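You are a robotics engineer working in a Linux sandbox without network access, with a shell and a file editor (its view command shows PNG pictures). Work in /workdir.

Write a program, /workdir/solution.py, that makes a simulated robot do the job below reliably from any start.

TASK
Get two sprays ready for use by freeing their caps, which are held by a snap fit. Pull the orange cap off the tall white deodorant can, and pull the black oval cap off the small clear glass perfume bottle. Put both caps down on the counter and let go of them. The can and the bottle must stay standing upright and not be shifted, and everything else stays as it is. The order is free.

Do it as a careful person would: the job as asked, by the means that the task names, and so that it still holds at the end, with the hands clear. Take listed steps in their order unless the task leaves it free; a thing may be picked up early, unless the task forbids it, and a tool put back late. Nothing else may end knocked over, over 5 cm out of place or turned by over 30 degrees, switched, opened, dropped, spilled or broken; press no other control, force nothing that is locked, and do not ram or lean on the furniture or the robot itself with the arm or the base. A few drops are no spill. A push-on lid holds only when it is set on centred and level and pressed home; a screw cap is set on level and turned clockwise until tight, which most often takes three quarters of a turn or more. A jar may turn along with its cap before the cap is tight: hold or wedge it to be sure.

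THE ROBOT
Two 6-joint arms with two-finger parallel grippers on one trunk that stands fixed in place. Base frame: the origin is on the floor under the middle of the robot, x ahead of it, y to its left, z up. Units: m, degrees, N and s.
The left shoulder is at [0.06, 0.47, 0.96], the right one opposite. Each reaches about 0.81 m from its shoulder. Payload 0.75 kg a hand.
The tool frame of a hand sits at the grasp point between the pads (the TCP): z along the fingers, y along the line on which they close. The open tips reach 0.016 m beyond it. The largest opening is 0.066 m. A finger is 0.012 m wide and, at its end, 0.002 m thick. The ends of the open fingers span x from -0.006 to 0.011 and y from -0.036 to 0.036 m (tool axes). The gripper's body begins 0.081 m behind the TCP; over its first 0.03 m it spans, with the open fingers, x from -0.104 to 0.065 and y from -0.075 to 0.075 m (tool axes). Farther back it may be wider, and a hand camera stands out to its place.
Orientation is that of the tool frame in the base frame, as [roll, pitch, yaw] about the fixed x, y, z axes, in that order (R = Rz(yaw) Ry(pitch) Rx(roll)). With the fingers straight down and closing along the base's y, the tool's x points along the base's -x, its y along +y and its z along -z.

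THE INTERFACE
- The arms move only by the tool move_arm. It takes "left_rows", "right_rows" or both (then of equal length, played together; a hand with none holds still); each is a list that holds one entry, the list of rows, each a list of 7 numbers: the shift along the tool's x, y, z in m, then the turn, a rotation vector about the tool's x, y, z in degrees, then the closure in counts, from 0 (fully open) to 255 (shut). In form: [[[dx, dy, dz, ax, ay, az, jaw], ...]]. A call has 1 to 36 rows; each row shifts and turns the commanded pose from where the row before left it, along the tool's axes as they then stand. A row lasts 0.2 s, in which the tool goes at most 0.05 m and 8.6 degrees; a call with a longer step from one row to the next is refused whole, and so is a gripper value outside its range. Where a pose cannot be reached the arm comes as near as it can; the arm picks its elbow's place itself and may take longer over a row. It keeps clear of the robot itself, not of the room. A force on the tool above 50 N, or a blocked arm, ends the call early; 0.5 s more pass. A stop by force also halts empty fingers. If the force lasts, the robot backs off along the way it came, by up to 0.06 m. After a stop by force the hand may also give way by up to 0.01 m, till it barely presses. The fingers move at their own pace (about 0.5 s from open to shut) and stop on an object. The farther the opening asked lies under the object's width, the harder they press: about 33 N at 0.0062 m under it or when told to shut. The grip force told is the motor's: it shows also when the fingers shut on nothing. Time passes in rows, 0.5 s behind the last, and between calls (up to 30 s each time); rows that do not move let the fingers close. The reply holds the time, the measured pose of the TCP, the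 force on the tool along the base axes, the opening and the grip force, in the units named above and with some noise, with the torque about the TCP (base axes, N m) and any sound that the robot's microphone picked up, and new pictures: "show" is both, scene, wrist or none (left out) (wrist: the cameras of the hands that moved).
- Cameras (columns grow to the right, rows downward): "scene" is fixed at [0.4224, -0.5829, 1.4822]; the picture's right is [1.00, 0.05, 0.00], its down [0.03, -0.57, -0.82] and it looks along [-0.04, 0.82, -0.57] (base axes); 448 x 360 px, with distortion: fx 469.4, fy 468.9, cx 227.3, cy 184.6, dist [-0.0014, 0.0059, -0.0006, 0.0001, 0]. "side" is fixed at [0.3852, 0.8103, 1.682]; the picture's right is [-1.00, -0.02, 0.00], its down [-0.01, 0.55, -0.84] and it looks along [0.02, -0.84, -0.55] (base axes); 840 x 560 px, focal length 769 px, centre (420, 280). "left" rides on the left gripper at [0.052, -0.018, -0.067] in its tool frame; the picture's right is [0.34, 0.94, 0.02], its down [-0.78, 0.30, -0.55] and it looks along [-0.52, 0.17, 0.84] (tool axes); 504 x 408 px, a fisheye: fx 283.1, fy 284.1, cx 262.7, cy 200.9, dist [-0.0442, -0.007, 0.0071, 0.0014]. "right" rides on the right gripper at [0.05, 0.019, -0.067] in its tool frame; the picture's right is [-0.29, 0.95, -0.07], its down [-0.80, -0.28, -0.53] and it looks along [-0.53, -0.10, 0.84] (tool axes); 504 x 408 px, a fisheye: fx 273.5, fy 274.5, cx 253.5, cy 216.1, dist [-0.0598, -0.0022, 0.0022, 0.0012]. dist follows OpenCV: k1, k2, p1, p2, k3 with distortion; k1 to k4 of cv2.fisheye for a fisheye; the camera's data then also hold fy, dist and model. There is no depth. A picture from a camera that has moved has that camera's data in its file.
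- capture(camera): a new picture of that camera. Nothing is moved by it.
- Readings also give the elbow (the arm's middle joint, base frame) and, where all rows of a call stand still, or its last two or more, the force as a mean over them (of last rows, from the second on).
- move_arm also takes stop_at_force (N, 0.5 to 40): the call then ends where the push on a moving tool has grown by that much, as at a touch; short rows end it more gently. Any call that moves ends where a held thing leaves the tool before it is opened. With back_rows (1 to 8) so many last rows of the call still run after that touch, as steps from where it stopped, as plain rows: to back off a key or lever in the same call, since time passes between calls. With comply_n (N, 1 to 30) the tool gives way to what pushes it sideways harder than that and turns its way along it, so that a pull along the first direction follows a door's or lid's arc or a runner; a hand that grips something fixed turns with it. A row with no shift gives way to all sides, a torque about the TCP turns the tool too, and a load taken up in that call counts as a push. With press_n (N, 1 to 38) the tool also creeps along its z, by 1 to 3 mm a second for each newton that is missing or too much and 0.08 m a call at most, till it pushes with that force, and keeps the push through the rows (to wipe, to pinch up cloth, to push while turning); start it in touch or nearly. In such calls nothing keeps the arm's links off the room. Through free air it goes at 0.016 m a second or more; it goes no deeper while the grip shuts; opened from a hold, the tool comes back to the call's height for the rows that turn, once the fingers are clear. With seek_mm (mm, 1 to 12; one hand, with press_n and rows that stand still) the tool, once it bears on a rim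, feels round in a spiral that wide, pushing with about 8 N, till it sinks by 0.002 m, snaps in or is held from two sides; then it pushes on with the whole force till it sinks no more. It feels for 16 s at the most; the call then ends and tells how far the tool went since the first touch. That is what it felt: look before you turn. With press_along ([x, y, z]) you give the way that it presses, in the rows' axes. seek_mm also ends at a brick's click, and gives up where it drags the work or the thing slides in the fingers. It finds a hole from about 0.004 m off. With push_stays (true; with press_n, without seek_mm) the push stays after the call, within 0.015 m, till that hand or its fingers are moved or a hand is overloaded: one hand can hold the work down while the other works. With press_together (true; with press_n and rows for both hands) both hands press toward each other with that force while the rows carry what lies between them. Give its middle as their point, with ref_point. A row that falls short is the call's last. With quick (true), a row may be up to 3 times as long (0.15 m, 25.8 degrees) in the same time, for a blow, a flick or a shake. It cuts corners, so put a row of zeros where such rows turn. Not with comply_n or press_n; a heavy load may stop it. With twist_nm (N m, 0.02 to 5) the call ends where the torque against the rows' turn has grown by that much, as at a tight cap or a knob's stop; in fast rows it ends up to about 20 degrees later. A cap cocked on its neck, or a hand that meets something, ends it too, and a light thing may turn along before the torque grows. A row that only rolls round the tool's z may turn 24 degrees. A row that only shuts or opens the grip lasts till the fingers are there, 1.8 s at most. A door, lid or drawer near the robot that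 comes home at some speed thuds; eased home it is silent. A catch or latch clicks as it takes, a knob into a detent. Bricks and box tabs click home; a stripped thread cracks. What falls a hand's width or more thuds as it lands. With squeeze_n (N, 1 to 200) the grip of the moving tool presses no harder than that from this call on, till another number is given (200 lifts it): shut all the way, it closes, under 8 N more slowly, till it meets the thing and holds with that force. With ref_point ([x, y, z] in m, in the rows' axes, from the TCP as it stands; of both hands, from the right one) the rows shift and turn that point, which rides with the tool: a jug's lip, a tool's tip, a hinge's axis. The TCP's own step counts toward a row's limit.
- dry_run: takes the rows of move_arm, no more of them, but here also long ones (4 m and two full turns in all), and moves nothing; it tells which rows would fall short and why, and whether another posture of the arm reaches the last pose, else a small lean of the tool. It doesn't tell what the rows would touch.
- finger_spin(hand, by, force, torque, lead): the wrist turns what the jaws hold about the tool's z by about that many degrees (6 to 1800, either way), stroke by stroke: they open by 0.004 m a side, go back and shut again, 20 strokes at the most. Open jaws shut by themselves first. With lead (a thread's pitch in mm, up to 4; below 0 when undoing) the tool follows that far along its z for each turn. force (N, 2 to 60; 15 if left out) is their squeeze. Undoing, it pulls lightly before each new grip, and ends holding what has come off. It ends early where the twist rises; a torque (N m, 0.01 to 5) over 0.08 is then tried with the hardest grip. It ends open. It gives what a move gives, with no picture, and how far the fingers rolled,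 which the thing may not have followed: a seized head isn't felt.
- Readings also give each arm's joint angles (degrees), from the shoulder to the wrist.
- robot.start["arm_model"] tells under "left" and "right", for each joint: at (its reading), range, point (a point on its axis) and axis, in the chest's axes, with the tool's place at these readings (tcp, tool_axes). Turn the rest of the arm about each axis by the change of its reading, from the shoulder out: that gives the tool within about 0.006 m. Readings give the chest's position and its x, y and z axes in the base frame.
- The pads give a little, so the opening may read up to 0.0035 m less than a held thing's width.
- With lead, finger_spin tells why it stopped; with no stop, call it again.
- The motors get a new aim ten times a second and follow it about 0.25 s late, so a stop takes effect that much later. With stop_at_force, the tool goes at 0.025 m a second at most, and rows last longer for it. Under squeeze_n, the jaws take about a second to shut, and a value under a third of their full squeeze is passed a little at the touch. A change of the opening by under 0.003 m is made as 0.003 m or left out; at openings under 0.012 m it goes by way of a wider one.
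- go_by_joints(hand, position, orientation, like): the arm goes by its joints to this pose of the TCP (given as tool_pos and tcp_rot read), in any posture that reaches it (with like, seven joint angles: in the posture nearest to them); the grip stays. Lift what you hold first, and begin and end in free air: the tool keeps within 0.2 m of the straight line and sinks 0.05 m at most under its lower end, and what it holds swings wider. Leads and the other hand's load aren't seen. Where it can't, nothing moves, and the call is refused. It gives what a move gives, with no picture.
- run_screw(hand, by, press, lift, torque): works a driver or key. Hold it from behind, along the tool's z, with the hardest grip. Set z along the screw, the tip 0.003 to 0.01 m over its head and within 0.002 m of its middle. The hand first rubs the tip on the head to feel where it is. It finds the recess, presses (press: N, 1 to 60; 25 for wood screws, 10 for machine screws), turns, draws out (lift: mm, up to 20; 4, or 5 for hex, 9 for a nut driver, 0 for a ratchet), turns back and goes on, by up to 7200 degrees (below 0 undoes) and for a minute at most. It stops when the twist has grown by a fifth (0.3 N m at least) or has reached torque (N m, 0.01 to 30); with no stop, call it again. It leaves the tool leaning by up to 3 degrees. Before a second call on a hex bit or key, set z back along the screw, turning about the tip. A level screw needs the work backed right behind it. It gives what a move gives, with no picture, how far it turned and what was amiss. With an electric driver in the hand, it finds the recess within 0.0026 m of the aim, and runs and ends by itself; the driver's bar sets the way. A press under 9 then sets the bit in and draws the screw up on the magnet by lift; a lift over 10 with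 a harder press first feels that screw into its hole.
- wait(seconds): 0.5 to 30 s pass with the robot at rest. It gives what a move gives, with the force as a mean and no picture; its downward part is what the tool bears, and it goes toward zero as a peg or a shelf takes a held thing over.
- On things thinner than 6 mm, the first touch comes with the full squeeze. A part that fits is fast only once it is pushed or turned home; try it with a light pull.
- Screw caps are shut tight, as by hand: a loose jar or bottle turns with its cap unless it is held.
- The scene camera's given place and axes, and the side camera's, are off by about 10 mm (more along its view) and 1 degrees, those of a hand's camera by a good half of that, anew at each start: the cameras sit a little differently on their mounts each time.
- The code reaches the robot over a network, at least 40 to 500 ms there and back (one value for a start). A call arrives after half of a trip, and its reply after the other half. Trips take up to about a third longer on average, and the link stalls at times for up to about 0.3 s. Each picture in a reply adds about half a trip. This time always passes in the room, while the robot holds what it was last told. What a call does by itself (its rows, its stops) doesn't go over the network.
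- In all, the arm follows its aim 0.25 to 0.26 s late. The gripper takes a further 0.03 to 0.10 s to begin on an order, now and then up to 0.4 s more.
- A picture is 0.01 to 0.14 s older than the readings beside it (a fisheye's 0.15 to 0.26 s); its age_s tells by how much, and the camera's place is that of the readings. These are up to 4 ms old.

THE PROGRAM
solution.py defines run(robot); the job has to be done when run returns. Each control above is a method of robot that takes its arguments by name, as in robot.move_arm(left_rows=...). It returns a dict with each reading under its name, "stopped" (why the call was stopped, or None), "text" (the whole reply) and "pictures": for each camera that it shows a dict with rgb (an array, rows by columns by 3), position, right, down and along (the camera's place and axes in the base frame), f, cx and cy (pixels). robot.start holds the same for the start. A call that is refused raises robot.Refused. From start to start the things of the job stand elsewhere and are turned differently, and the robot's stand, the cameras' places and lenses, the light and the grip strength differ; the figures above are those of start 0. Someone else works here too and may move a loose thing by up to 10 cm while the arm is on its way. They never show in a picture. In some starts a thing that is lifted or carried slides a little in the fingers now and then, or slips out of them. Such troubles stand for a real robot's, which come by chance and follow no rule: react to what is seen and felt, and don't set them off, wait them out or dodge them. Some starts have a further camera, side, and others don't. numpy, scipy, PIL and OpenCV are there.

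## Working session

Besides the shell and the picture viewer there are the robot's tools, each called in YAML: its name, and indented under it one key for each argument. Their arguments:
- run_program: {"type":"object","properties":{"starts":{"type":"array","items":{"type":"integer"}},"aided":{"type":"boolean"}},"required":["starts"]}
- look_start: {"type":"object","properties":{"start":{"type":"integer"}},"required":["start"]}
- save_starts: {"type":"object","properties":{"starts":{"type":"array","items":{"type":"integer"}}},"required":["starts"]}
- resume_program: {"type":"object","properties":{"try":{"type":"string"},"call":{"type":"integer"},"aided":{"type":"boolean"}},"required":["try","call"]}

Start 0 reads:
clock: 0.0
left_tool_pos: [0.2758, 0.0924, 1.1577]
left_tcp_rot: [179.3, -0.3, 180.0]
left_force: [-0.7, 2.3, -2.1]
left_wrist_torque: [-0.07, -0.02, 0.0]
left_opening: 0.066
left_grip_force: 0.0
left_joint angles: [60.3, 24.0, 0.0, 36.5, 0.0, 120.3, 60.2]
left_elbow: [0.1479, 0.317, 1.2097]
right_tool_pos: [0.2542, -0.1405, 1.1576]
right_tcp_rot: [-179.4, -0.5, 180.0]
right_force: [-0.5, -0.1, 0.0]
right_wrist_torque: [-0.04, 0.03, 0.0]
right_opening: 0.066
right_grip_force: 0.2
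right_joint angles: [59.4, 9.1, 0.0, 59.3, 0.2, 112.4, 59.4]
right_elbow: [0.1139, -0.3791, 1.247]
chest position: [0.0, -0.0003, 0.9599]
chest axes: [[1.0, 0.0, 0.0], [0.0, 1.0, 0.0], [0.0, 0.0, 1.0]]
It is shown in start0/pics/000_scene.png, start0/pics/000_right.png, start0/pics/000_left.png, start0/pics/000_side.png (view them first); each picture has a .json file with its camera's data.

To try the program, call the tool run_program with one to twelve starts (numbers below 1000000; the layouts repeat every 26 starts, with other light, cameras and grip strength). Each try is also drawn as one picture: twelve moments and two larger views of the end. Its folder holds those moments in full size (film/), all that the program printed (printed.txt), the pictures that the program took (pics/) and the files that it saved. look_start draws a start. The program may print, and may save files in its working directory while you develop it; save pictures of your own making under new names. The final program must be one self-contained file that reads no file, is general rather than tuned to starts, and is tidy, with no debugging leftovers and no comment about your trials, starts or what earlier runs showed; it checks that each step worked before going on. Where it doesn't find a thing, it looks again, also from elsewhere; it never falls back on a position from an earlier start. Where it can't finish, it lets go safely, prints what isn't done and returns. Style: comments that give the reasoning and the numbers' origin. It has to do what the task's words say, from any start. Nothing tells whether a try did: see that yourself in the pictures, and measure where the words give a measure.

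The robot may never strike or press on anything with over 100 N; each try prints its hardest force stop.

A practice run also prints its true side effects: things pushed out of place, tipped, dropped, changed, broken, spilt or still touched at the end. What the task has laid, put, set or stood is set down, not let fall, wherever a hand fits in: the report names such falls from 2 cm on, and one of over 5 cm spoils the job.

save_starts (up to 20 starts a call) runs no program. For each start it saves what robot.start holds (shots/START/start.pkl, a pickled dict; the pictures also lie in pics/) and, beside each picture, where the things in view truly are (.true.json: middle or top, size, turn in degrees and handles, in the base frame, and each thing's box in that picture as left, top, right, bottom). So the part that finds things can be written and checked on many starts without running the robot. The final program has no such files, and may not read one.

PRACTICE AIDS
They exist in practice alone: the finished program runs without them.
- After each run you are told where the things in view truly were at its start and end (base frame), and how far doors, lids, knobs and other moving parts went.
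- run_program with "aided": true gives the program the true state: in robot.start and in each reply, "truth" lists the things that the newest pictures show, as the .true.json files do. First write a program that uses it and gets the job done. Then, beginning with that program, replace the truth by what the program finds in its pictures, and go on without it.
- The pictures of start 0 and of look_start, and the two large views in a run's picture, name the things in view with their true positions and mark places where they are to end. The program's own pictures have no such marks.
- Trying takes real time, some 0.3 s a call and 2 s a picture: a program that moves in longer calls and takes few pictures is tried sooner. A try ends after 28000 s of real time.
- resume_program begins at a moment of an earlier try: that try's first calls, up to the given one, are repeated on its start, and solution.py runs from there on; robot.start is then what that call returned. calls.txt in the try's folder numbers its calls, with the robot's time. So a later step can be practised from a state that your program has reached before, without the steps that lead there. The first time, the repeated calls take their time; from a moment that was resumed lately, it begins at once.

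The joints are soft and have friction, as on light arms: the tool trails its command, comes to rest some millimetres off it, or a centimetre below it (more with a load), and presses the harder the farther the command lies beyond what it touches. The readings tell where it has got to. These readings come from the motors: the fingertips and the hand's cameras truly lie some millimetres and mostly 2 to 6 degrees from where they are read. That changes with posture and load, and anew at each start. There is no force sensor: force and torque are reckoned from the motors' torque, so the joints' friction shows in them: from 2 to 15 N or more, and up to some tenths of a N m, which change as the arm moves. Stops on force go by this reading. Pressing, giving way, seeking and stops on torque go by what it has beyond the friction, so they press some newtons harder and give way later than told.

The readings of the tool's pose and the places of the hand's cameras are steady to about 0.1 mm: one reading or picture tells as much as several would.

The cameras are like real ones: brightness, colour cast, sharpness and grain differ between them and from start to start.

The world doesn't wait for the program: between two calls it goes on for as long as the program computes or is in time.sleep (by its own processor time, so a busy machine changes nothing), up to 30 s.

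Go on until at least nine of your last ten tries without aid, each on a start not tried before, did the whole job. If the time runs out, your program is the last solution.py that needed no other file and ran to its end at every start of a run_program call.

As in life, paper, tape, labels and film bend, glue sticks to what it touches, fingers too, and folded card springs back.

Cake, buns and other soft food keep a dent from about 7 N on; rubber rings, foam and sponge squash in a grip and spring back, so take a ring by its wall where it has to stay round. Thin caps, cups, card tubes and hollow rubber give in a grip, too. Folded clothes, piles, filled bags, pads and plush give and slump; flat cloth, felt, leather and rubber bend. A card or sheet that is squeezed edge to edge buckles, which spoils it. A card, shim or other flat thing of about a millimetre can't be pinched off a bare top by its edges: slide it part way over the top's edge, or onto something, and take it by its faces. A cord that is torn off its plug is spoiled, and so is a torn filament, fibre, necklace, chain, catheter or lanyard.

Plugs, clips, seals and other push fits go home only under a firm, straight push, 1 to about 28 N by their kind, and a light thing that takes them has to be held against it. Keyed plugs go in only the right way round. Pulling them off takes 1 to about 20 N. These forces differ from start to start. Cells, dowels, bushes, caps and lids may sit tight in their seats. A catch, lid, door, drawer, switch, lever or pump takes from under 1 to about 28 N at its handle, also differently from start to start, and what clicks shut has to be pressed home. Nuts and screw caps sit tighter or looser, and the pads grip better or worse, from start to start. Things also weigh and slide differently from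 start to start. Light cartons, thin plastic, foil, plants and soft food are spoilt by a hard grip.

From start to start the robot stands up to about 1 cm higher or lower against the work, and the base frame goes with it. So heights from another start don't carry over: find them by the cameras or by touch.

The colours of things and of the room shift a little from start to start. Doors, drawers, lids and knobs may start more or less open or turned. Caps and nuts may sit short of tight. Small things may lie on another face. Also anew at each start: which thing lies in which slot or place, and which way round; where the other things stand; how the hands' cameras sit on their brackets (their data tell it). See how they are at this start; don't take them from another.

```bash
cd /workdir; ls -laR . | head -50; cat start0/pics/*.json; nproc; python3 -c "import cv2, scipy, numpy; print(cv2.__version__, scipy.__version__, numpy.__version__)"
```

```text
.:
total 16
drwxr-xr-x  4 agent agent 4096 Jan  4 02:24 .
drwxr-xr-x 22 root  root  4096 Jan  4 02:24 ..
drwxr-xr-x  2 agent agent 4096 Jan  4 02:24 pics
drwxr-xr-x  3 agent agent 4096 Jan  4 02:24 start0

./pics:
total 8
drwxr-xr-x 2 agent agent 4096 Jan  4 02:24 .
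drwxr-xr-x 4 agent agent 4096 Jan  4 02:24 ..

./start0:
total 12
drwxr-xr-x 3 agent agent 4096 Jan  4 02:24 .
drwxr-xr-x 4 agent agent 4096 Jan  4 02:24 ..
drwxr-xr-x 2 agent agent 4096 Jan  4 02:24 pics

./start0/pics:
total 1248
drwxr-xr-x 2 agent agent   4096 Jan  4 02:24 .
drwxr-xr-x 3 agent agent   4096 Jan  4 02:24 ..
-rw-r--r-- 1 agent agent    273 Jan  1  1970 000_left.json
-rw-r--r-- 1 agent agent 230839 Jan  1  1970 000_left.png
-rw-r--r-- 1 agent agent    276 Jan  1  1970 000_right.json
-rw-r--r-- 1 agent agent 258841 Jan  1  1970 000_right.png
-rw-r--r-- 1 agent agent    277 Jan  1  1970 000_scene.json
-rw-r--r-- 1 agent agent 221182 Jan  1  1970 000_scene.png
-rw-r--r-- 1 agent agent    194 Jan  1  1970 000_side.json
-rw-r--r-- 1 agent agent 533718 Jan  1  1970 000_side.png
{"position": [0.2239, 0.0732, 1.2232], "right": [-0.3416, 0.9398, -0.0107], "down": [0.7838, 0.2912, 0.5485], "along": [0.5186, 0.179, -0.8361], "f": 283.1, "cx": 262.7, "cy": 200.9, "fy": 284.1, "dist": [-0.0442, -0.007, 0.0071, 0.0014], "model": "fisheye", "age_s": 0.22}{"position": [0.2043, -0.1209, 1.2252], "right": [0.2917, 0.955, 0.0528], "down": [0.8044, -0.2748, 0.5268], "along": [0.5176, -0.1112, -0.8484], "f": 273.5, "cx": 253.5, "cy": 216.1, "fy": 274.5, "dist": [-0.0598, -0.0022, 0.0022, 0.0012], "model": "fisheye", "age_s": 0.215}{"position": [0.4224, -0.5829, 1.4822], "right": [0.9987, 0.0517, 0.0], "down": [0.0294, -0.5683, -0.8223], "along": [-0.0425, 0.8212, -0.5691], "f": 469.4, "cx": 227.3, "cy": 184.6, "fy": 468.9, "dist": [-0.0014, 0.0059, -0.0006, 0.0001, 0], "model": "radial", "age_s": 0.117}{"position": [0.3852, 0.8103, 1.682], "right": [-0.9997, -0.024, 0.0], "down": [-0.0132, 0.5488, -0.8359], "along": [0.02, -0.8356, -0.549], "f": 769.3, "cx": 420.0, "cy": 280.0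, "age_s": 0.077}2
4.12.0 1.16.1 2.3.5
```

View /workdir/start0/pics/000_scene.png

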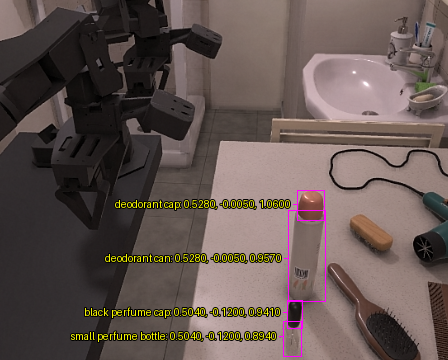

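View /workdir/start0/pics/000_side.png

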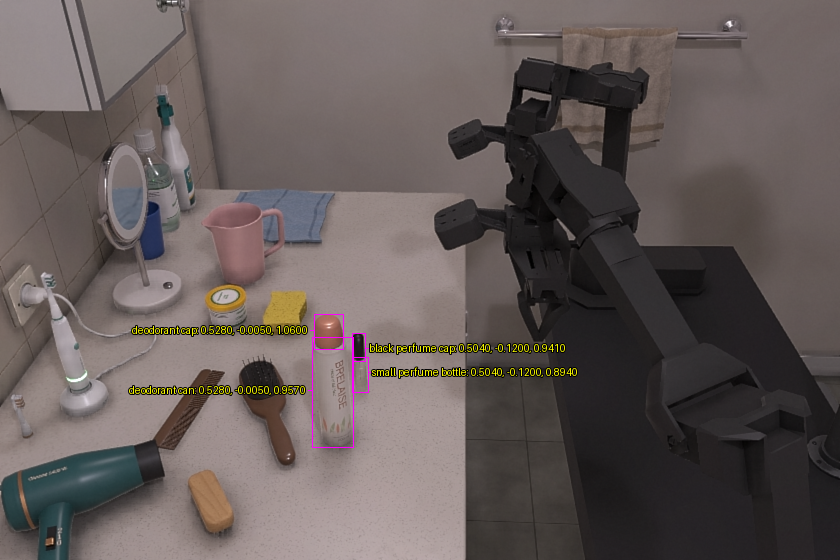

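View /workdir/start0/pics/000_left.png

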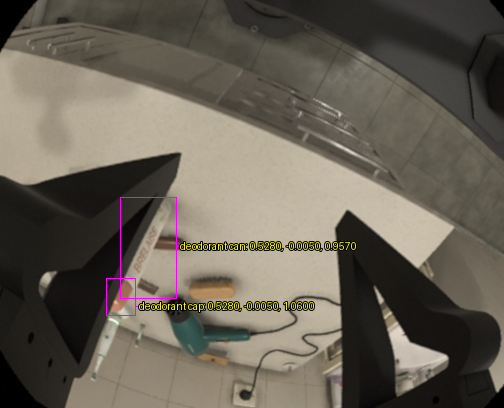

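View /workdir/start0/pics/000_right.png

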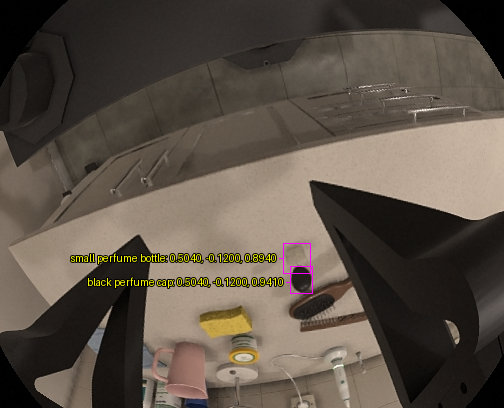

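save_starts:
  starts: [0,1,2,3,4,5,6,7,8,9,10,11,12,13,14,15]

```text
shots/0: start.pkl, pics/000_scene.true.json, pics/000_right.true.json, pics/000_left.true.json, pics/000_side.true.json
shots/1: start.pkl, pics/000_scene.true.json, pics/000_right.true.json, pics/000_left.true.json, pics/000_side.true.json
shots/2: start.pkl, pics/000_scene.true.json, pics/000_right.true.json, pics/000_left.true.json, pics/000_side.true.json
shots/3: start.pkl, pics/000_scene.true.json, pics/000_right.true.json, pics/000_left.true.json, pics/000_side.true.json
shots/4: start.pkl, pics/000_scene.true.json, pics/000_right.true.json, pics/000_left.true.json, pics/000_side.true.json
shots/5: start.pkl, pics/000_scene.true.json, pics/000_right.true.json, pics/000_left.true.json, pics/000_side.true.json
shots/6: start.pkl, pics/000_scene.true.json, pics/000_right.true.json, pics/000_left.true.json, pics/000_side.true.json
shots/7: start.pkl, pics/000_scene.true.json, pics/000_right.true.json, pics/000_left.true.json, pics/000_side.true.json
shots/8: start.pkl, pics/000_scene.true.json, pics/000_right.true.json, pics/000_left.true.json, pics/000_side.true.json
shots/9: start.pkl, pics/000_scene.true.json, pics/000_right.true.json, pics/000_left.true.json, pics/000_side.true.json
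shots/10: start.pkl, pics/000_scene.true.json, pics/000_right.true.json, pics/000_left.true.json, pics/000_side.true.json
shots/11: start.pkl, pics/000_scene.true.json, pics/000_right.true.json, pics/000_left.true.json, pics/000_side.true.json
shots/12: start.pkl, pics/000_scene.true.json, pics/000_right.true.json, pics/000_left.true.json, pics/000_side.true.json
shots/13: start.pkl, pics/000_scene.true.json, pics/000_right.true.json, pics/000_left.true.json, pics/000_side.true.json
shots/14: start.pkl, pics/000_scene.true.json, pics/000_right.true.json, pics/000_left.true.json, pics/000_side.true.json
shots/15: start.pkl, pics/000_scene.true.json, pics/000_right.true.json, pics/000_left.true.json, pics/000_side.true.json
```

```bash
cd /workdir; ls shots/0 shots/0/pics; cat shots/0/pics/000_scene.true.json; echo; cat shots/1/pics/000_side.true.json; echo; python3 -c "
import pickle,pprint
s=pickle.load(open('shots/0/start.pkl','rb'))
for k,v in s.items():
    if k=='pictures':
        for c,p in v.items(): print(c,{a:(b if a!='rgb' else b.shape) for a,b in p.items()})
    else: print(k, end=': '); pprint.pprint(v,width=200)
"; pip list 2>/dev/null
```

```text
shots/0:
pics
start.pkl

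shots/0/pics:
000_left.json
000_left.png
000_left.true.json
000_right.json
000_right.png
000_right.true.json
000_scene.json
000_scene.png
000_scene.true.json
000_side.json
000_side.png
000_side.true.json
{"time_s": 0.0, "things": [{"name": "deodorant can", "centre": [0.528, -0.005, 0.957], "size": [0.046, 0.046, 0.189], "yaw": -147.0, "tilt": 0, "foot_top_z": [0.863, 1.052], "box": [288, 210, 325, 301]}, {"name": "small perfume bottle", "centre": [0.504, -0.12, 0.894], "size": [0.037, 0.023, 0.062], "yaw": -80.0, "tilt": 0, "foot_top_z": [0.863, 0.925], "box": [283, 321, 301, 356]}, {"name": "deodorant cap", "centre": [0.528, -0.005, 1.06], "size": [0.04, 0.038, 0.035], "yaw": -147.0, "tilt": 0, "foot_top_z": [1.042, 1.077], "box": [297, 190, 324, 220]}, {"name": "black perfume cap", "centre": [0.504, -0.12, 0.941], "size": [0.032, 0.018, 0.045], "yaw": -80.0, "tilt": 0, "foot_top_z": [0.918, 0.963], "box": [287, 300, 302, 328]}]}
{"time_s": 0.0, "things": [{"name": "deodorant can", "centre": [0.396, 0.055, 0.959], "size": [0.046, 0.046, 0.189], "yaw": 173.0, "tilt": 0, "foot_top_z": [0.864, 1.053], "box": [424, 286, 453, 376]}, {"name": "small perfume bottle", "centre": [0.435, -0.217, 0.895], "size": [0.037, 0.023, 0.062], "yaw": -90.0, "tilt": 0, "foot_top_z": [0.864, 0.926], "box": [574, 398, 599, 431]}, {"name": "black perfume cap", "centre": [0.435, -0.217, 0.942], "size": [0.032, 0.018, 0.045], "yaw": -90.0, "tilt": 0, "foot_top_z": [0.92, 0.965], "box": [582, 378, 601, 404]}, {"name": "deodorant cap", "centre": [0.396, 0.055, 1.061], "size": [0.04, 0.038, 0.035], "yaw": 173.0, "tilt": 0, "foot_top_z": [1.043, 1.078], "box": [427, 267, 451, 295]}, {"name": "hairbrush", "centre": [0.582, -0.129, 0.884], "size": [0.234, 0.068, 0.04], "yaw": -118.0, "tilt": 3, "foot_top_z":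 [0.862, 0.906], "handles": [[0.614, -0.067, 0.873]], "box": [541, 311, 612, 393]}, {"name": "yellow sponge", "centre": [0.591, -0.361, 0.877], "corners": [[0.62, -0.404, 0.884], [0.618, -0.312, 0.883], [0.56, -0.319, 0.884], [0.558, -0.405, 0.884]], "top_z": 0.89, "box": [672, 375, 744, 431]}]}
stopped: None
text: ('clock: 0.0\n'
 'left_tool_pos: [0.2758, 0.0924, 1.1577]\n'
 'left_tcp_rot: [179.3, -0.3, 180.0]\n'
 'left_force: [-0.7, 2.3, -2.1]\n'
 'left_wrist_torque: [-0.07, -0.02, 0.0]\n'
 'left_opening: 0.066\n'
 'left_grip_force: 0.0\n'
 'left_joint angles: [60.3, 24.0, 0.0, 36.5, 0.0, 120.3, 60.2]\n'
 'left_elbow: [0.1479, 0.317, 1.2097]\n'
 'right_tool_pos: [0.2542, -0.1405, 1.1576]\n'
 'right_tcp_rot: [-179.4, -0.5, 180.0]\n'
 'right_force: [-0.5, -0.1, 0.0]\n'
 'right_wrist_torque: [-0.04, 0.03, 0.0]\n'
 'right_opening: 0.066\n'
 'right_grip_force: 0.2\n'
 'right_joint angles: [59.4, 9.1, 0.0, 59.3, 0.2, 112.4, 59.4]\n'
 'right_elbow: [0.1139, -0.3791, 1.247]\n'
 'chest position: [0.0, -0.0003, 0.9599]\n'
 'chest axes: [[1.0, 0.0, 0.0], [0.0, 1.0, 0.0], [0.0, 0.0, 1.0]]')
clock: 0.0
left_tool_pos: [0.2758, 0.0924, 1.1577]
left_tcp_rot: [179.3, -0.3, 180.0]
left_force: [-0.7, 2.3, -2.1]
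left_wrist_torque: [-0.07, -0.02, 0.0]
left_opening: 0.066
left_grip_force: 0.0
left_joint angles: [60.3, 24.0, 0.0, 36.5, 0.0, 120.3, 60.2]
left_elbow: [0.1479, 0.317, 1.2097]
right_tool_pos: [0.2542, -0.1405, 1.1576]
right_tcp_rot: [-179.4, -0.5, 180.0]
right_force: [-0.5, -0.1, 0.0]
right_wrist_torque: [-0.04, 0.03, 0.0]
right_opening: 0.066
right_grip_force: 0.2
right_joint angles: [59.4, 9.1, 0.0, 59.3, 0.2, 112.4, 59.4]
right_elbow: [0.1139, -0.3791, 1.247]
chest position: [0.0, -0.0003, 0.9599]
chest axes: [[1.0, 0.0, 0.0], [0.0, 1.0, 0.0], [0.0, 0.0, 1.0]]
scene {'position': array([ 0.4224, -0.5829,  1.4822]), 'right': array([0.9987, 0.0517, 0.    ]), 'down': array([ 0.0294, -0.5683, -0.8223]), 'along': array([-0.0425,  0.8212, -0.5691]), 'f': 469.4, 'cx': 227.3, 'cy': 184.6, 'fy': 468.9, 'dist': array([-0.0014,  0.0059, -0.0006,  0.0001,  0.    ]), 'model': 'radial', 'age_s': 0.117, 'rgb': (360, 448, 3)}
right {'position': array([ 0.2043, -0.1209,  1.2252]), 'right': array([0.2917, 0.955 , 0.0528]), 'down': array([ 0.8044, -0.2748,  0.5268]), 'along': array([ 0.5176, -0.1112, -0.8484]), 'f': 273.5, 'cx': 253.5, 'cy': 216.1, 'fy': 274.5, 'dist': array([-0.0598, -0.0022,  0.0022,  0.0012]), 'model': 'fisheye', 'age_s': 0.215, 'rgb': (408, 504, 3)}
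left {'position': array([0.2239, 0.0732, 1.2232]), 'right': array([-0.3416,  0.9398, -0.0107]), 'down': array([0.7838, 0.2912, 0.5485]), 'along': array([ 0.5186,  0.179 , -0.8361]), 'f': 283.1, 'cx': 262.7, 'cy': 200.9, 'fy': 284.1, 'dist': array([-0.0442, -0.007 ,  0.0071,  0.0014]), 'model': 'fisheye', 'age_s': 0.22, 'rgb': (408, 504, 3)}
side {'position': array([0.3852, 0.8103, 1.682 ]), 'right': array([-0.9997, -0.024 ,  0.    ]), 'down': array([-0.0132,  0.5488, -0.8359]), 'along': array([ 0.02  , -0.8356, -0.549 ]), 'f': 769.3, 'cx': 420.0, 'cy': 280.0, 'age_s': 0.077, 'rgb': (560, 840, 3)}
arm_model: {'left': {'at': [60.28, 24.02, 0.0, 36.51, -0.03, 120.28, 60.2],
          'axis': [[0.0, 0.0, -1.0], [0.8684, 0.4958, 0.0], [0.0, 0.0, 0.0], [0.8684, 0.4958, 0.0], [-0.4317, 0.7561, -0.492], [0.8683, 0.496, 0.0004], [0.0066, -0.0125, 0.9999]],
          'point': [[0.06, 0.47, -0.048], [0.06, 0.47, 0.0], [0.06, 0.47, 0.0], [0.1475, 0.3167, 0.2498], [0.2338, 0.1655, 0.3482], [0.277, 0.0899, 0.3974], [0.2763, 0.0912, 0.2926]],
          'range': [[-175.0, 175.0], [-104.0, 70.0], [0.0, 0.0], [2.0, 178.0], [-175.0, 175.0], [-105.0, 126.0], [-175.0, 175.0]],
          'slides': [False, False, False, False, False, False, False],
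          'tcp': [0.2758, 0.0924, 0.1977],
          'tool_axes': [[-1.0, 0.0002, 0.0059], [0.0003, 0.9999, 0.0125], [-0.0059, 0.0125, -0.9999]]},
 'right': {'at': [59.4, 9.09, 0.0, 59.28, 0.19, 112.42, 59.38],
           'axis': [[0.0, 0.0, 1.0], [-0.8608, 0.509, 0.0], [0.0, 0.0, 0.0], [-0.8608, 0.509, 0.0], [0.4731, 0.8002, 0.3686], [-0.8614, 0.5079, 0.0031], [-0.0097, -0.0103, -0.9999]],
           'point': [[0.06, -0.47, -0.0481], [0.06, -0.47, 0.0], [0.06, -0.47, 0.0], [0.1141, -0.3786, 0.2868], [0.2087, -0.2185, 0.3605], [0.256, -0.1385, 0.3974], [0.255, -0.1396, 0.2927]],
           'range': [[-175.0, 175.0], [-104.0, 70.0], [0.0, 0.0], [2.0, 178.0], [-175.0, 175.0], [-105.0, 126.0], [-175.0, 175.0]],
           'slides': [False, False, False, False, False, False, False],
           'tcp': [0.2541, -0.1406, 0.1977],
           'tool_axes': [[-1.0, -0.0007, 0.0089], [-0.0008, 0.9999, -0.0103], [-0.0089, -0.0103, -0.9999]]}}
```

```bash
cd /workdir; python3 -c "
import sys,os; print(sys.version); import site; 
for p in site.getsitepackages():
    if os.path.isdir(p): print(p, os.listdir(p))"; free -g; which gcc g++ cc clang; cat > tab.py <<'E'
import pickle,json,glob,sys,os
def truth(s):
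    T={}
    for f in glob.glob(f'shots/{s}/pics/*.true.json'):
        for t in json.load(open(f))['things']: T[t['name']]=t
    return T
if __name__=='__main__':
  for s in sorted(int(x) for x in os.listdir('shots')):
    T=truth(s); st=pickle.load(open(f'shots/{s}/start.pkl','rb'))
    c=T.get('deodorant can',{}); b=T.get('small perfume bottle',{})
    print(s, c.get('centre'),c.get('size'),b.get('centre'),b.get('size'),b.get('yaw'),T.get('black perfume cap',{}).get('yaw'),list(st['pictures']), st['pictures']['scene']['position'], st['pictures']['side']['position'] if 'side' in st['pictures'] else None, st['left_tool_pos'],st['right_tool_pos'])
E
python3 tab.py; python3 -c "
from PIL import Image
W=Image.new('RGB',(448*4,360*4))
for s in range(16):
    W.paste(Image.open(f'shots/{s}/pics/000_scene.png'),(448*(s%4),360*(s//4)))
W.save('m.png')
"
```

```text
3.13.15 (main, Aug  5 2026, 12:25:43) [GCC 15.3.0]
               total        used        free      shared  buff/cache   available
Mem:               3           0           3           0           0           3
Swap:              0           0           0
0 [0.528, -0.005, 0.957] [0.046, 0.046, 0.189] [0.504, -0.12, 0.894] [0.037, 0.023, 0.062] -80.0 -80.0 ['scene', 'right', 'left', 'side'] [ 0.4224 -0.5829  1.4822] [0.3852 0.8103 1.682 ] [0.2758, 0.0924, 1.1577] [0.2542, -0.1405, 1.1576]
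1 [0.396, 0.055, 0.959] [0.046, 0.046, 0.189] [0.435, -0.217, 0.895] [0.037, 0.023, 0.062] -90.0 -90.0 ['scene', 'right', 'left', 'side'] [0.7528 0.9871 1.8119] [-0.4226 -0.5126  1.8115] [0.3003, 0.4704, 1.1578] [0.3021, -0.1858, 1.1591]
2 [0.368, 0.006, 0.953] [0.046, 0.046, 0.189] [0.463, -0.147, 0.89] [0.037, 0.023, 0.062] -86.0 -86.0 ['scene', 'right', 'left', 'side'] [-0.1779 -0.3822  1.5047] [ 0.4078 -0.6292  1.5038] [0.2795, 0.0799, 1.1529] [0.28, -0.2175, 1.1535]
3 [0.588, 0.135, 0.956] [0.046, 0.046, 0.189] [0.526, -0.128, 0.893] [0.037, 0.023, 0.062] -87.0 -87.0 ['scene', 'right', 'left', 'side'] [0.9076 0.8647 1.5371] [ 0.2338 -0.4865  1.5349] [0.2565, 0.6548, 1.1738] [0.2767, -0.0872, 1.1567]
4 [0.396, 0.1, 0.95] [0.046, 0.046, 0.189] [0.467, -0.119, 0.887] [0.037, 0.023, 0.062] -77.0 -77.0 ['scene', 'right', 'left', 'side'] [ 0.6837 -0.4747  1.4828] [ 0.2233 -0.8923  1.6772] [0.2599, 0.1291, 1.1505] [0.3081, -0.1752, 1.151]
5 [0.456, 0.146, 0.958] [0.046, 0.046, 0.189] [0.466, -0.186, 0.894] [0.037, 0.023, 0.062] -103.0 -103.0 ['scene', 'right', 'left', 'side'] [ 0.3963 -0.8417  1.7829] [-0.1961  1.1038  1.9293] [0.2801, 0.0771, 1.1576] [0.2585, -0.1317, 1.1588]
6 [0.347, 0.103, 0.949] [0.046, 0.046, 0.189] [0.48, -0.094, 0.886] [0.037, 0.023, 0.062] -91.0 -91.0 ['scene', 'right', 'left', 'side'] [ 0.6257 -0.2797  1.6697] [0.5771 0.3305 1.6699] [0.2571, 0.1353, 1.15] [0.2768, -0.0891, 1.1494]
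7 [0.349, 0.05, 0.945] [0.046, 0.046, 0.189] [0.461, -0.136, 0.882] [0.037, 0.023, 0.062] -92.0 -92.0 ['scene', 'right', 'left', 'side'] [0.7182 0.6992 1.551 ] [ 0.9217 -1.0035  1.9651] [0.3004, 0.4705, 1.157] [0.2555, -0.1364, 1.1458]
8 [0.389, -0.004, 0.964] [0.046, 0.046, 0.189] [0.458, -0.192, 0.9] [0.037, 0.023, 0.062] -97.0 -97.0 ['scene', 'right', 'left', 'side'] [0.5844 0.7945 1.5103] [ 0.3489 -0.9187  1.679 ] [0.3005, 0.4694, 1.1618] [0.2678, -0.2332, 1.1652]
9 [0.373, 0.188, 0.955] [0.046, 0.046, 0.189] [0.44, -0.059, 0.892] [0.037, 0.023, 0.062] -77.0 -77.0 ['scene', 'right', 'left', 'side'] [ 0.3808 -0.7493  1.7674] [0.2294 0.6043 1.5488] [0.3007, 0.1887, 1.1557] [0.2748, -0.0925, 1.1552]
10 [0.477, -0.009, 0.955] [0.046, 0.046, 0.189] [0.437, -0.124, 0.892] [0.037, 0.023, 0.062] -108.0 -108.0 ['scene', 'right', 'left', 'side'] [-0.0224  0.6474  1.5608] [0.4799 1.0409 1.7861] [0.2997, 0.4695, 1.1577] [0.3115, -0.1692, 1.1559]
11 [0.54, 0.008, 0.957] [0.046, 0.046, 0.189] [0.461, -0.129, 0.894] [0.037, 0.023, 0.062] -75.0 -75.0 ['scene', 'right', 'left', 'side'] [ 0.3033 -0.6079  1.4581] [0.1756 0.8363 1.6409] [0.2743, 0.0966, 1.1579] [0.2633, -0.122, 1.158]
12 [0.484, 0.258, 0.962] [0.046, 0.046, 0.189] [0.428, -0.111, 0.898] [0.037, 0.023, 0.062] -83.0 -83.0 ['scene', 'right', 'left', 'side'] [ 0.0101 -0.6204  1.6915] [ 0.7322 -0.65    1.6453] [0.2827, 0.214, 1.1632] [0.2997, -0.4701, 1.1574]
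13 [0.386, -0.021, 0.947] [0.046, 0.046, 0.189] [0.458, -0.171, 0.883] [0.037, 0.023, 0.062] -84.0 -84.0 ['scene', 'right', 'left', 'side'] [0.7001 0.7099 1.5574] [-0.4953 -0.4132  1.7531] [0.3004, 0.4698, 1.1689] [0.2969, -0.1932, 1.173]
14 [0.524, 0.121, 0.951] [0.046, 0.046, 0.189] [0.477, -0.178, 0.887] [0.037, 0.023, 0.062] -85.0 -85.0 ['scene', 'right', 'left', 'side'] [ 0.8907 -0.2188  1.6961] [-0.1992 -0.4499  1.9642] [0.2677, 0.6414, 1.1444] [0.256, -0.1359, 1.1506]
15 [0.432, -0.012, 0.951] [0.046, 0.046, 0.189] [0.434, -0.094, 0.887] [0.037, 0.023, 0.062] -85.0 -85.0 ['scene', 'right', 'left', 'side'] [0.7057 0.2555 1.5666] [ 0.5468 -0.3366  1.6384] [0.2766, 0.09, 1.1517] [0.2602, -0.1297, 1.1733]which: no gcc in (/usr/local/sbin:/usr/local/bin:/usr/sbin:/usr/bin:/sbin:/bin)
which: no g++ in (/usr/local/sbin:/usr/local/bin:/usr/sbin:/usr/bin:/sbin:/bin)
which: no cc in (/usr/local/sbin:/usr/local/bin:/usr/sbin:/usr/bin:/sbin:/bin)
which: no clang in (/usr/local/sbin:/usr/local/bin:/usr/sbin:/usr/bin:/sbin:/bin)
```

View /workdir/m.png

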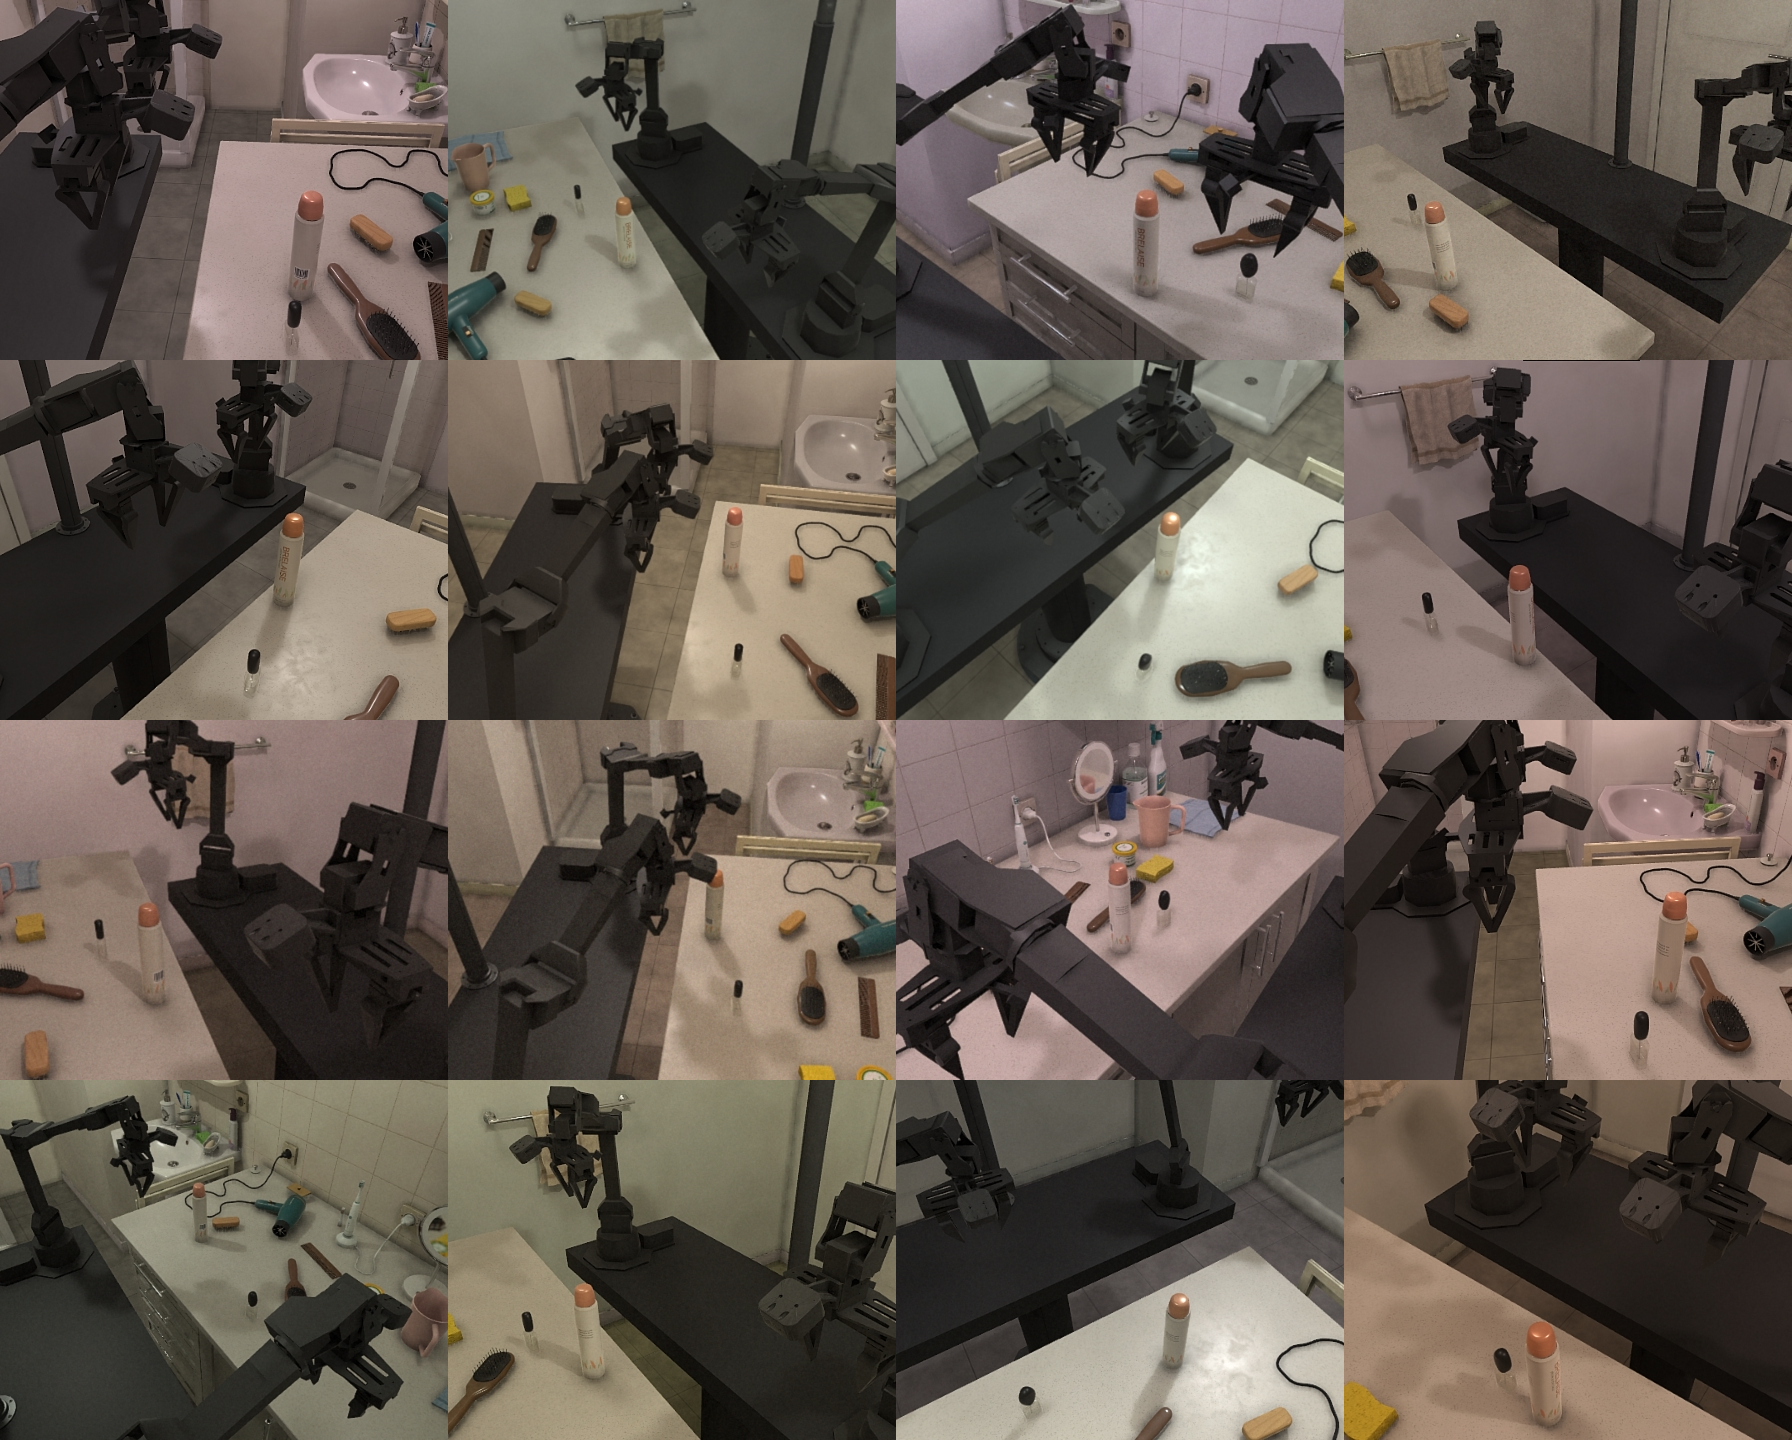

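save_starts:
  starts: [16,17,18,19,20,21,22,23,24,25,26,27,28,29,30,31,32,33,34,35]

```text
shots/16: start.pkl, pics/000_scene.true.json, pics/000_right.true.json, pics/000_left.true.json, pics/000_side.true.json
shots/17: start.pkl, pics/000_scene.true.json, pics/000_right.true.json, pics/000_left.true.json, pics/000_side.true.json
shots/18: start.pkl, pics/000_scene.true.json, pics/000_right.true.json, pics/000_left.true.json, pics/000_side.true.json
shots/19: start.pkl, pics/000_scene.true.json, pics/000_right.true.json, pics/000_left.true.json, pics/000_side.true.json
shots/20: start.pkl, pics/000_scene.true.json, pics/000_right.true.json, pics/000_left.true.json, pics/000_side.true.json
shots/21: start.pkl, pics/000_scene.true.json, pics/000_right.true.json, pics/000_left.true.json, pics/000_side.true.json
shots/22: start.pkl, pics/000_scene.true.json, pics/000_right.true.json, pics/000_left.true.json, pics/000_side.true.json
shots/23: start.pkl, pics/000_scene.true.json, pics/000_right.true.json, pics/000_left.true.json, pics/000_side.true.json
shots/24: start.pkl, pics/000_scene.true.json, pics/000_right.true.json, pics/000_left.true.json, pics/000_side.true.json
shots/25: start.pkl, pics/000_scene.true.json, pics/000_right.true.json, pics/000_left.true.json, pics/000_side.true.json
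shots/26: start.pkl, pics/000_scene.true.json, pics/000_right.true.json, pics/000_left.true.json, pics/000_side.true.json
shots/27: start.pkl, pics/000_scene.true.json, pics/000_right.true.json, pics/000_left.true.json, pics/000_side.true.json
shots/28: start.pkl, pics/000_scene.true.json, pics/000_right.true.json, pics/000_left.true.json, pics/000_side.true.json
shots/29: start.pkl, pics/000_scene.true.json, pics/000_right.true.json, pics/000_left.true.json, pics/000_side.true.json
shots/30: start.pkl, pics/000_scene.true.json, pics/000_right.true.json, pics/000_left.true.json, pics/000_side.true.json
shots/31: start.pkl, pics/000_scene.true.json, pics/000_right.true.json, pics/000_left.true.json, pics/000_side.true.json
shots/32: start.pkl, pics/000_scene.true.json, pics/000_right.true.json, pics/000_left.true.json, pics/000_side.true.json
shots/33: start.pkl, pics/000_scene.true.json, pics/000_right.true.json, pics/000_left.true.json, pics/000_side.true.json
shots/34: start.pkl, pics/000_scene.true.json, pics/000_right.true.json, pics/000_left.true.json, pics/000_side.true.json
shots/35: start.pkl, pics/000_scene.true.json, pics/000_right.true.json, pics/000_left.true.json, pics/000_side.true.json
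```

```bash
cd /workdir; python3 tab.py | tail -20; python3 -c "
from PIL import Image
import json,os
W=Image.new('RGB',(1800,1200))
k=0
for s in range(36):
    f=f'shots/{s}/pics/000_side.true.json'
    if not os.path.exists(f): continue
    T={t['name']:t for t in json.load(open(f))['things']}
    if 'small perfume bottle' not in T or 'black perfume cap' not in T: continue
    a=T['small perfume bottle']['box'];b=T['black perfume cap']['box']
    cx=(a[0]+a[2])/2; cy=(b[1]+a[3])/2; h=(a[3]-b[1])*0.7
    if h<35: continue
    W.paste(Image.open(f'shots/{s}/pics/000_side.png').crop((cx-h*.75,cy-h,cx+h*.75,cy+h)).resize((300,400),Image.LANCZOS),(300*(k%6),400*(k//6))); k+=1
W.save('m.png')
"
```

```text
16 [0.389, 0.108, 0.961] [0.046, 0.046, 0.189] [0.511, -0.193, 0.898] [0.037, 0.023, 0.062] -87.0 -87.0 ['scene', 'right', 'left', 'side'] [0.8417 0.647  1.5445] [ 0.6045 -0.5637  1.5422] [0.3003, 0.47, 1.1578] [0.2661, -0.1153, 1.1612]
17 [0.462, 0.112, 0.954] [0.046, 0.046, 0.189] [0.517, -0.19, 0.89] [0.037, 0.023, 0.062] -86.0 -86.0 ['scene', 'right', 'left', 'side'] [ 0.2868 -0.6236  1.5109] [0.9599 0.1259 1.5108] [0.2741, 0.0984, 1.1546] [0.3088, -0.1742, 1.1539]
18 [0.495, -0.021, 0.962] [0.046, 0.046, 0.189] [0.505, -0.087, 0.898] [0.037, 0.023, 0.062] -103.0 -103.0 ['scene', 'right', 'left', 'side'] [0.9255 0.2427 1.6803] [ 0.4497 -0.3673  1.6791] [0.3004, 0.4695, 1.1588] [0.2662, -0.116, 1.1618]
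19 [0.375, 0.106, 0.96] [0.046, 0.046, 0.189] [0.426, -0.23, 0.896] [0.037, 0.023, 0.062] -84.0 -84.0 ['scene', 'right', 'left', 'side'] [-0.2284 -1.0441  2.0957] [ 0.5296 -0.5226  1.6351] [0.3001, 0.47, 1.1576] [0.2981, -0.1918, 1.1608]
20 [0.455, -0.097, 0.959] [0.046, 0.046, 0.189] [0.468, -0.177, 0.896] [0.037, 0.023, 0.062] -85.0 -85.0 ['scene', 'right', 'left', 'side'] [-0.2411 -0.2838  1.5173] [0.7868 0.6655 1.5182] [0.3001, 0.4707, 1.1577] [0.3092, -0.2826, 1.1617]
21 [0.466, 0.114, 0.95] [0.046, 0.046, 0.189] [0.461, -0.148, 0.886] [0.037, 0.023, 0.062] -84.0 -84.0 ['scene', 'right', 'left', 'side'] [0.6727 0.2639 1.6563] [ 0.4927 -0.4653  1.6047] [0.2777, 0.0858, 1.1504] [0.2734, -0.098, 1.1495]
22 [0.402, 0.022, 0.954] [0.046, 0.046, 0.189] [0.432, -0.162, 0.891] [0.037, 0.023, 0.062] -85.0 -85.0 ['scene', 'right', 'left', 'side'] [0.9096 0.5396 1.5224] [ 0.5048 -0.8479  1.7001] [0.3, 0.4695, 1.1577] [0.2544, -0.1397, 1.1549]
23 [0.528, 0.152, 0.952] [0.046, 0.046, 0.189] [0.491, -0.118, 0.888] [0.037, 0.023, 0.062] -110.0 -110.0 ['scene', 'right', 'left', 'side'] [ 0.6253 -0.5562  1.4294] [0.7758 0.8757 1.5961] [0.3073, 0.1763, 1.1524] [0.2659, -0.1167, 1.1529]
24 [0.53, 0.124, 0.963] [0.046, 0.046, 0.189] [0.473, -0.114, 0.9] [0.037, 0.023, 0.062] -106.0 -106.0 ['scene', 'right', 'left', 'side'] [0.8308 0.8862 1.5406] [0.2089 1.3058 1.714 ] [0.2557, 0.655, 1.157] [0.2697, -0.107, 1.1642]
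25 [0.455, 0.07, 0.958] [0.046, 0.046, 0.189] [0.488, -0.071, 0.894] [0.037, 0.023, 0.062] -74.0 -74.0 ['scene', 'right', 'left', 'side'] [ 0.8891 -0.3721  1.8992] [0.7717 0.2695 1.5753] [0.2618, 0.1261, 1.1585] [0.2758, -0.0896, 1.1582]
26 [0.528, -0.005, 0.957] [0.046, 0.046, 0.189] [0.504, -0.12, 0.894] [0.037, 0.023, 0.062] -80.0 -80.0 ['scene', 'right', 'left', 'side'] [ 0.258  -0.6173  1.4379] [0.9448 0.6564 1.6127] [0.2746, 0.0961, 1.1578] [0.3005, -0.1879, 1.1576]
27 [0.396, 0.055, 0.959] [0.046, 0.046, 0.189] [0.435, -0.217, 0.895] [0.037, 0.023, 0.062] -90.0 -90.0 ['scene', 'right', 'left', 'side'] [0.6111 0.8106 1.5067] [ 0.2987 -0.939   1.6717] [0.3, 0.4704, 1.1577] [0.2977, -0.193, 1.1589]
28 [0.368, 0.006, 0.953] [0.046, 0.046, 0.189] [0.463, -0.147, 0.89] [0.037, 0.023, 0.062] -86.0 -86.0 ['scene', 'right', 'left', 'side'] [-0.405  -0.5923  1.6677] [0.8096 0.6303 1.4963] [0.3003, 0.4696, 1.1572] [0.2824, -0.2149, 1.1537]
29 [0.588, 0.135, 0.956] [0.046, 0.046, 0.189] [0.526, -0.128, 0.893] [0.037, 0.023, 0.062] -87.0 -87.0 ['scene', 'right', 'left', 'side'] [0.7131 0.9423 1.5851] [-0.2986  0.9798  1.7771] [0.2565, 0.6546, 1.1519] [0.2618, -0.1255, 1.1573]
30 [0.396, 0.1, 0.95] [0.046, 0.046, 0.189] [0.467, -0.119, 0.887] [0.037, 0.023, 0.062] -77.0 -77.0 ['scene', 'right', 'left', 'side'] [0.7508 0.7952 1.5943] [ 0.7065 -0.5005  1.4269] [0.2688, 0.1095, 1.1499] [0.3071, -0.1768, 1.151]
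31 [0.456, 0.146, 0.958] [0.046, 0.046, 0.189] [0.466, -0.186, 0.894] [0.037, 0.023, 0.062] -103.0 -103.0 ['scene', 'right', 'left', 'side'] [ 0.3247 -0.62    1.4949] [ 0.7853 -1.1714  1.8995] [0.2723, 0.1005, 1.1584] [0.2687, -0.1086, 1.1579]
32 [0.347, 0.103, 0.949] [0.046, 0.046, 0.189] [0.48, -0.094, 0.886] [0.037, 0.023, 0.062] -91.0 -91.0 ['scene', 'right', 'left', 'side'] [0.4898 0.4094 1.6472] [ 0.7553 -0.5056  1.918 ] [0.2706, 0.1064, 1.1494] [0.2684, -0.1111, 1.1498]
33 [0.349, 0.05, 0.945] [0.046, 0.046, 0.189] [0.461, -0.136, 0.882] [0.037, 0.023, 0.062] -92.0 -92.0 ['scene', 'right', 'left', 'side'] [ 0.6832 -0.2907  1.6247] [0.3555 0.4051 1.6246] [0.2855, 0.0614, 1.1446] [0.3012, -0.1852, 1.1461]
34 [0.389, -0.004, 0.964] [0.046, 0.046, 0.189] [0.458, -0.192, 0.9] [0.037, 0.023, 0.062] -97.0 -97.0 ['scene', 'right', 'left', 'side'] [-0.2053 -0.3954  1.4989] [0.8528 0.6403 1.5001] [0.3006, 0.4695, 1.1618] [0.2796, -0.2189, 1.165]
35 [0.373, 0.188, 0.955] [0.046, 0.046, 0.189] [0.44, -0.059, 0.892] [0.037, 0.023, 0.062] -77.0 -77.0 ['scene', 'right', 'left', 'side'] [ 0.7013 -0.5833  1.6413] [ 0.2468 -1.0025  1.874 ] [0.3106, 0.1715, 1.1559] [0.3003, -0.4701, 1.1576]
```

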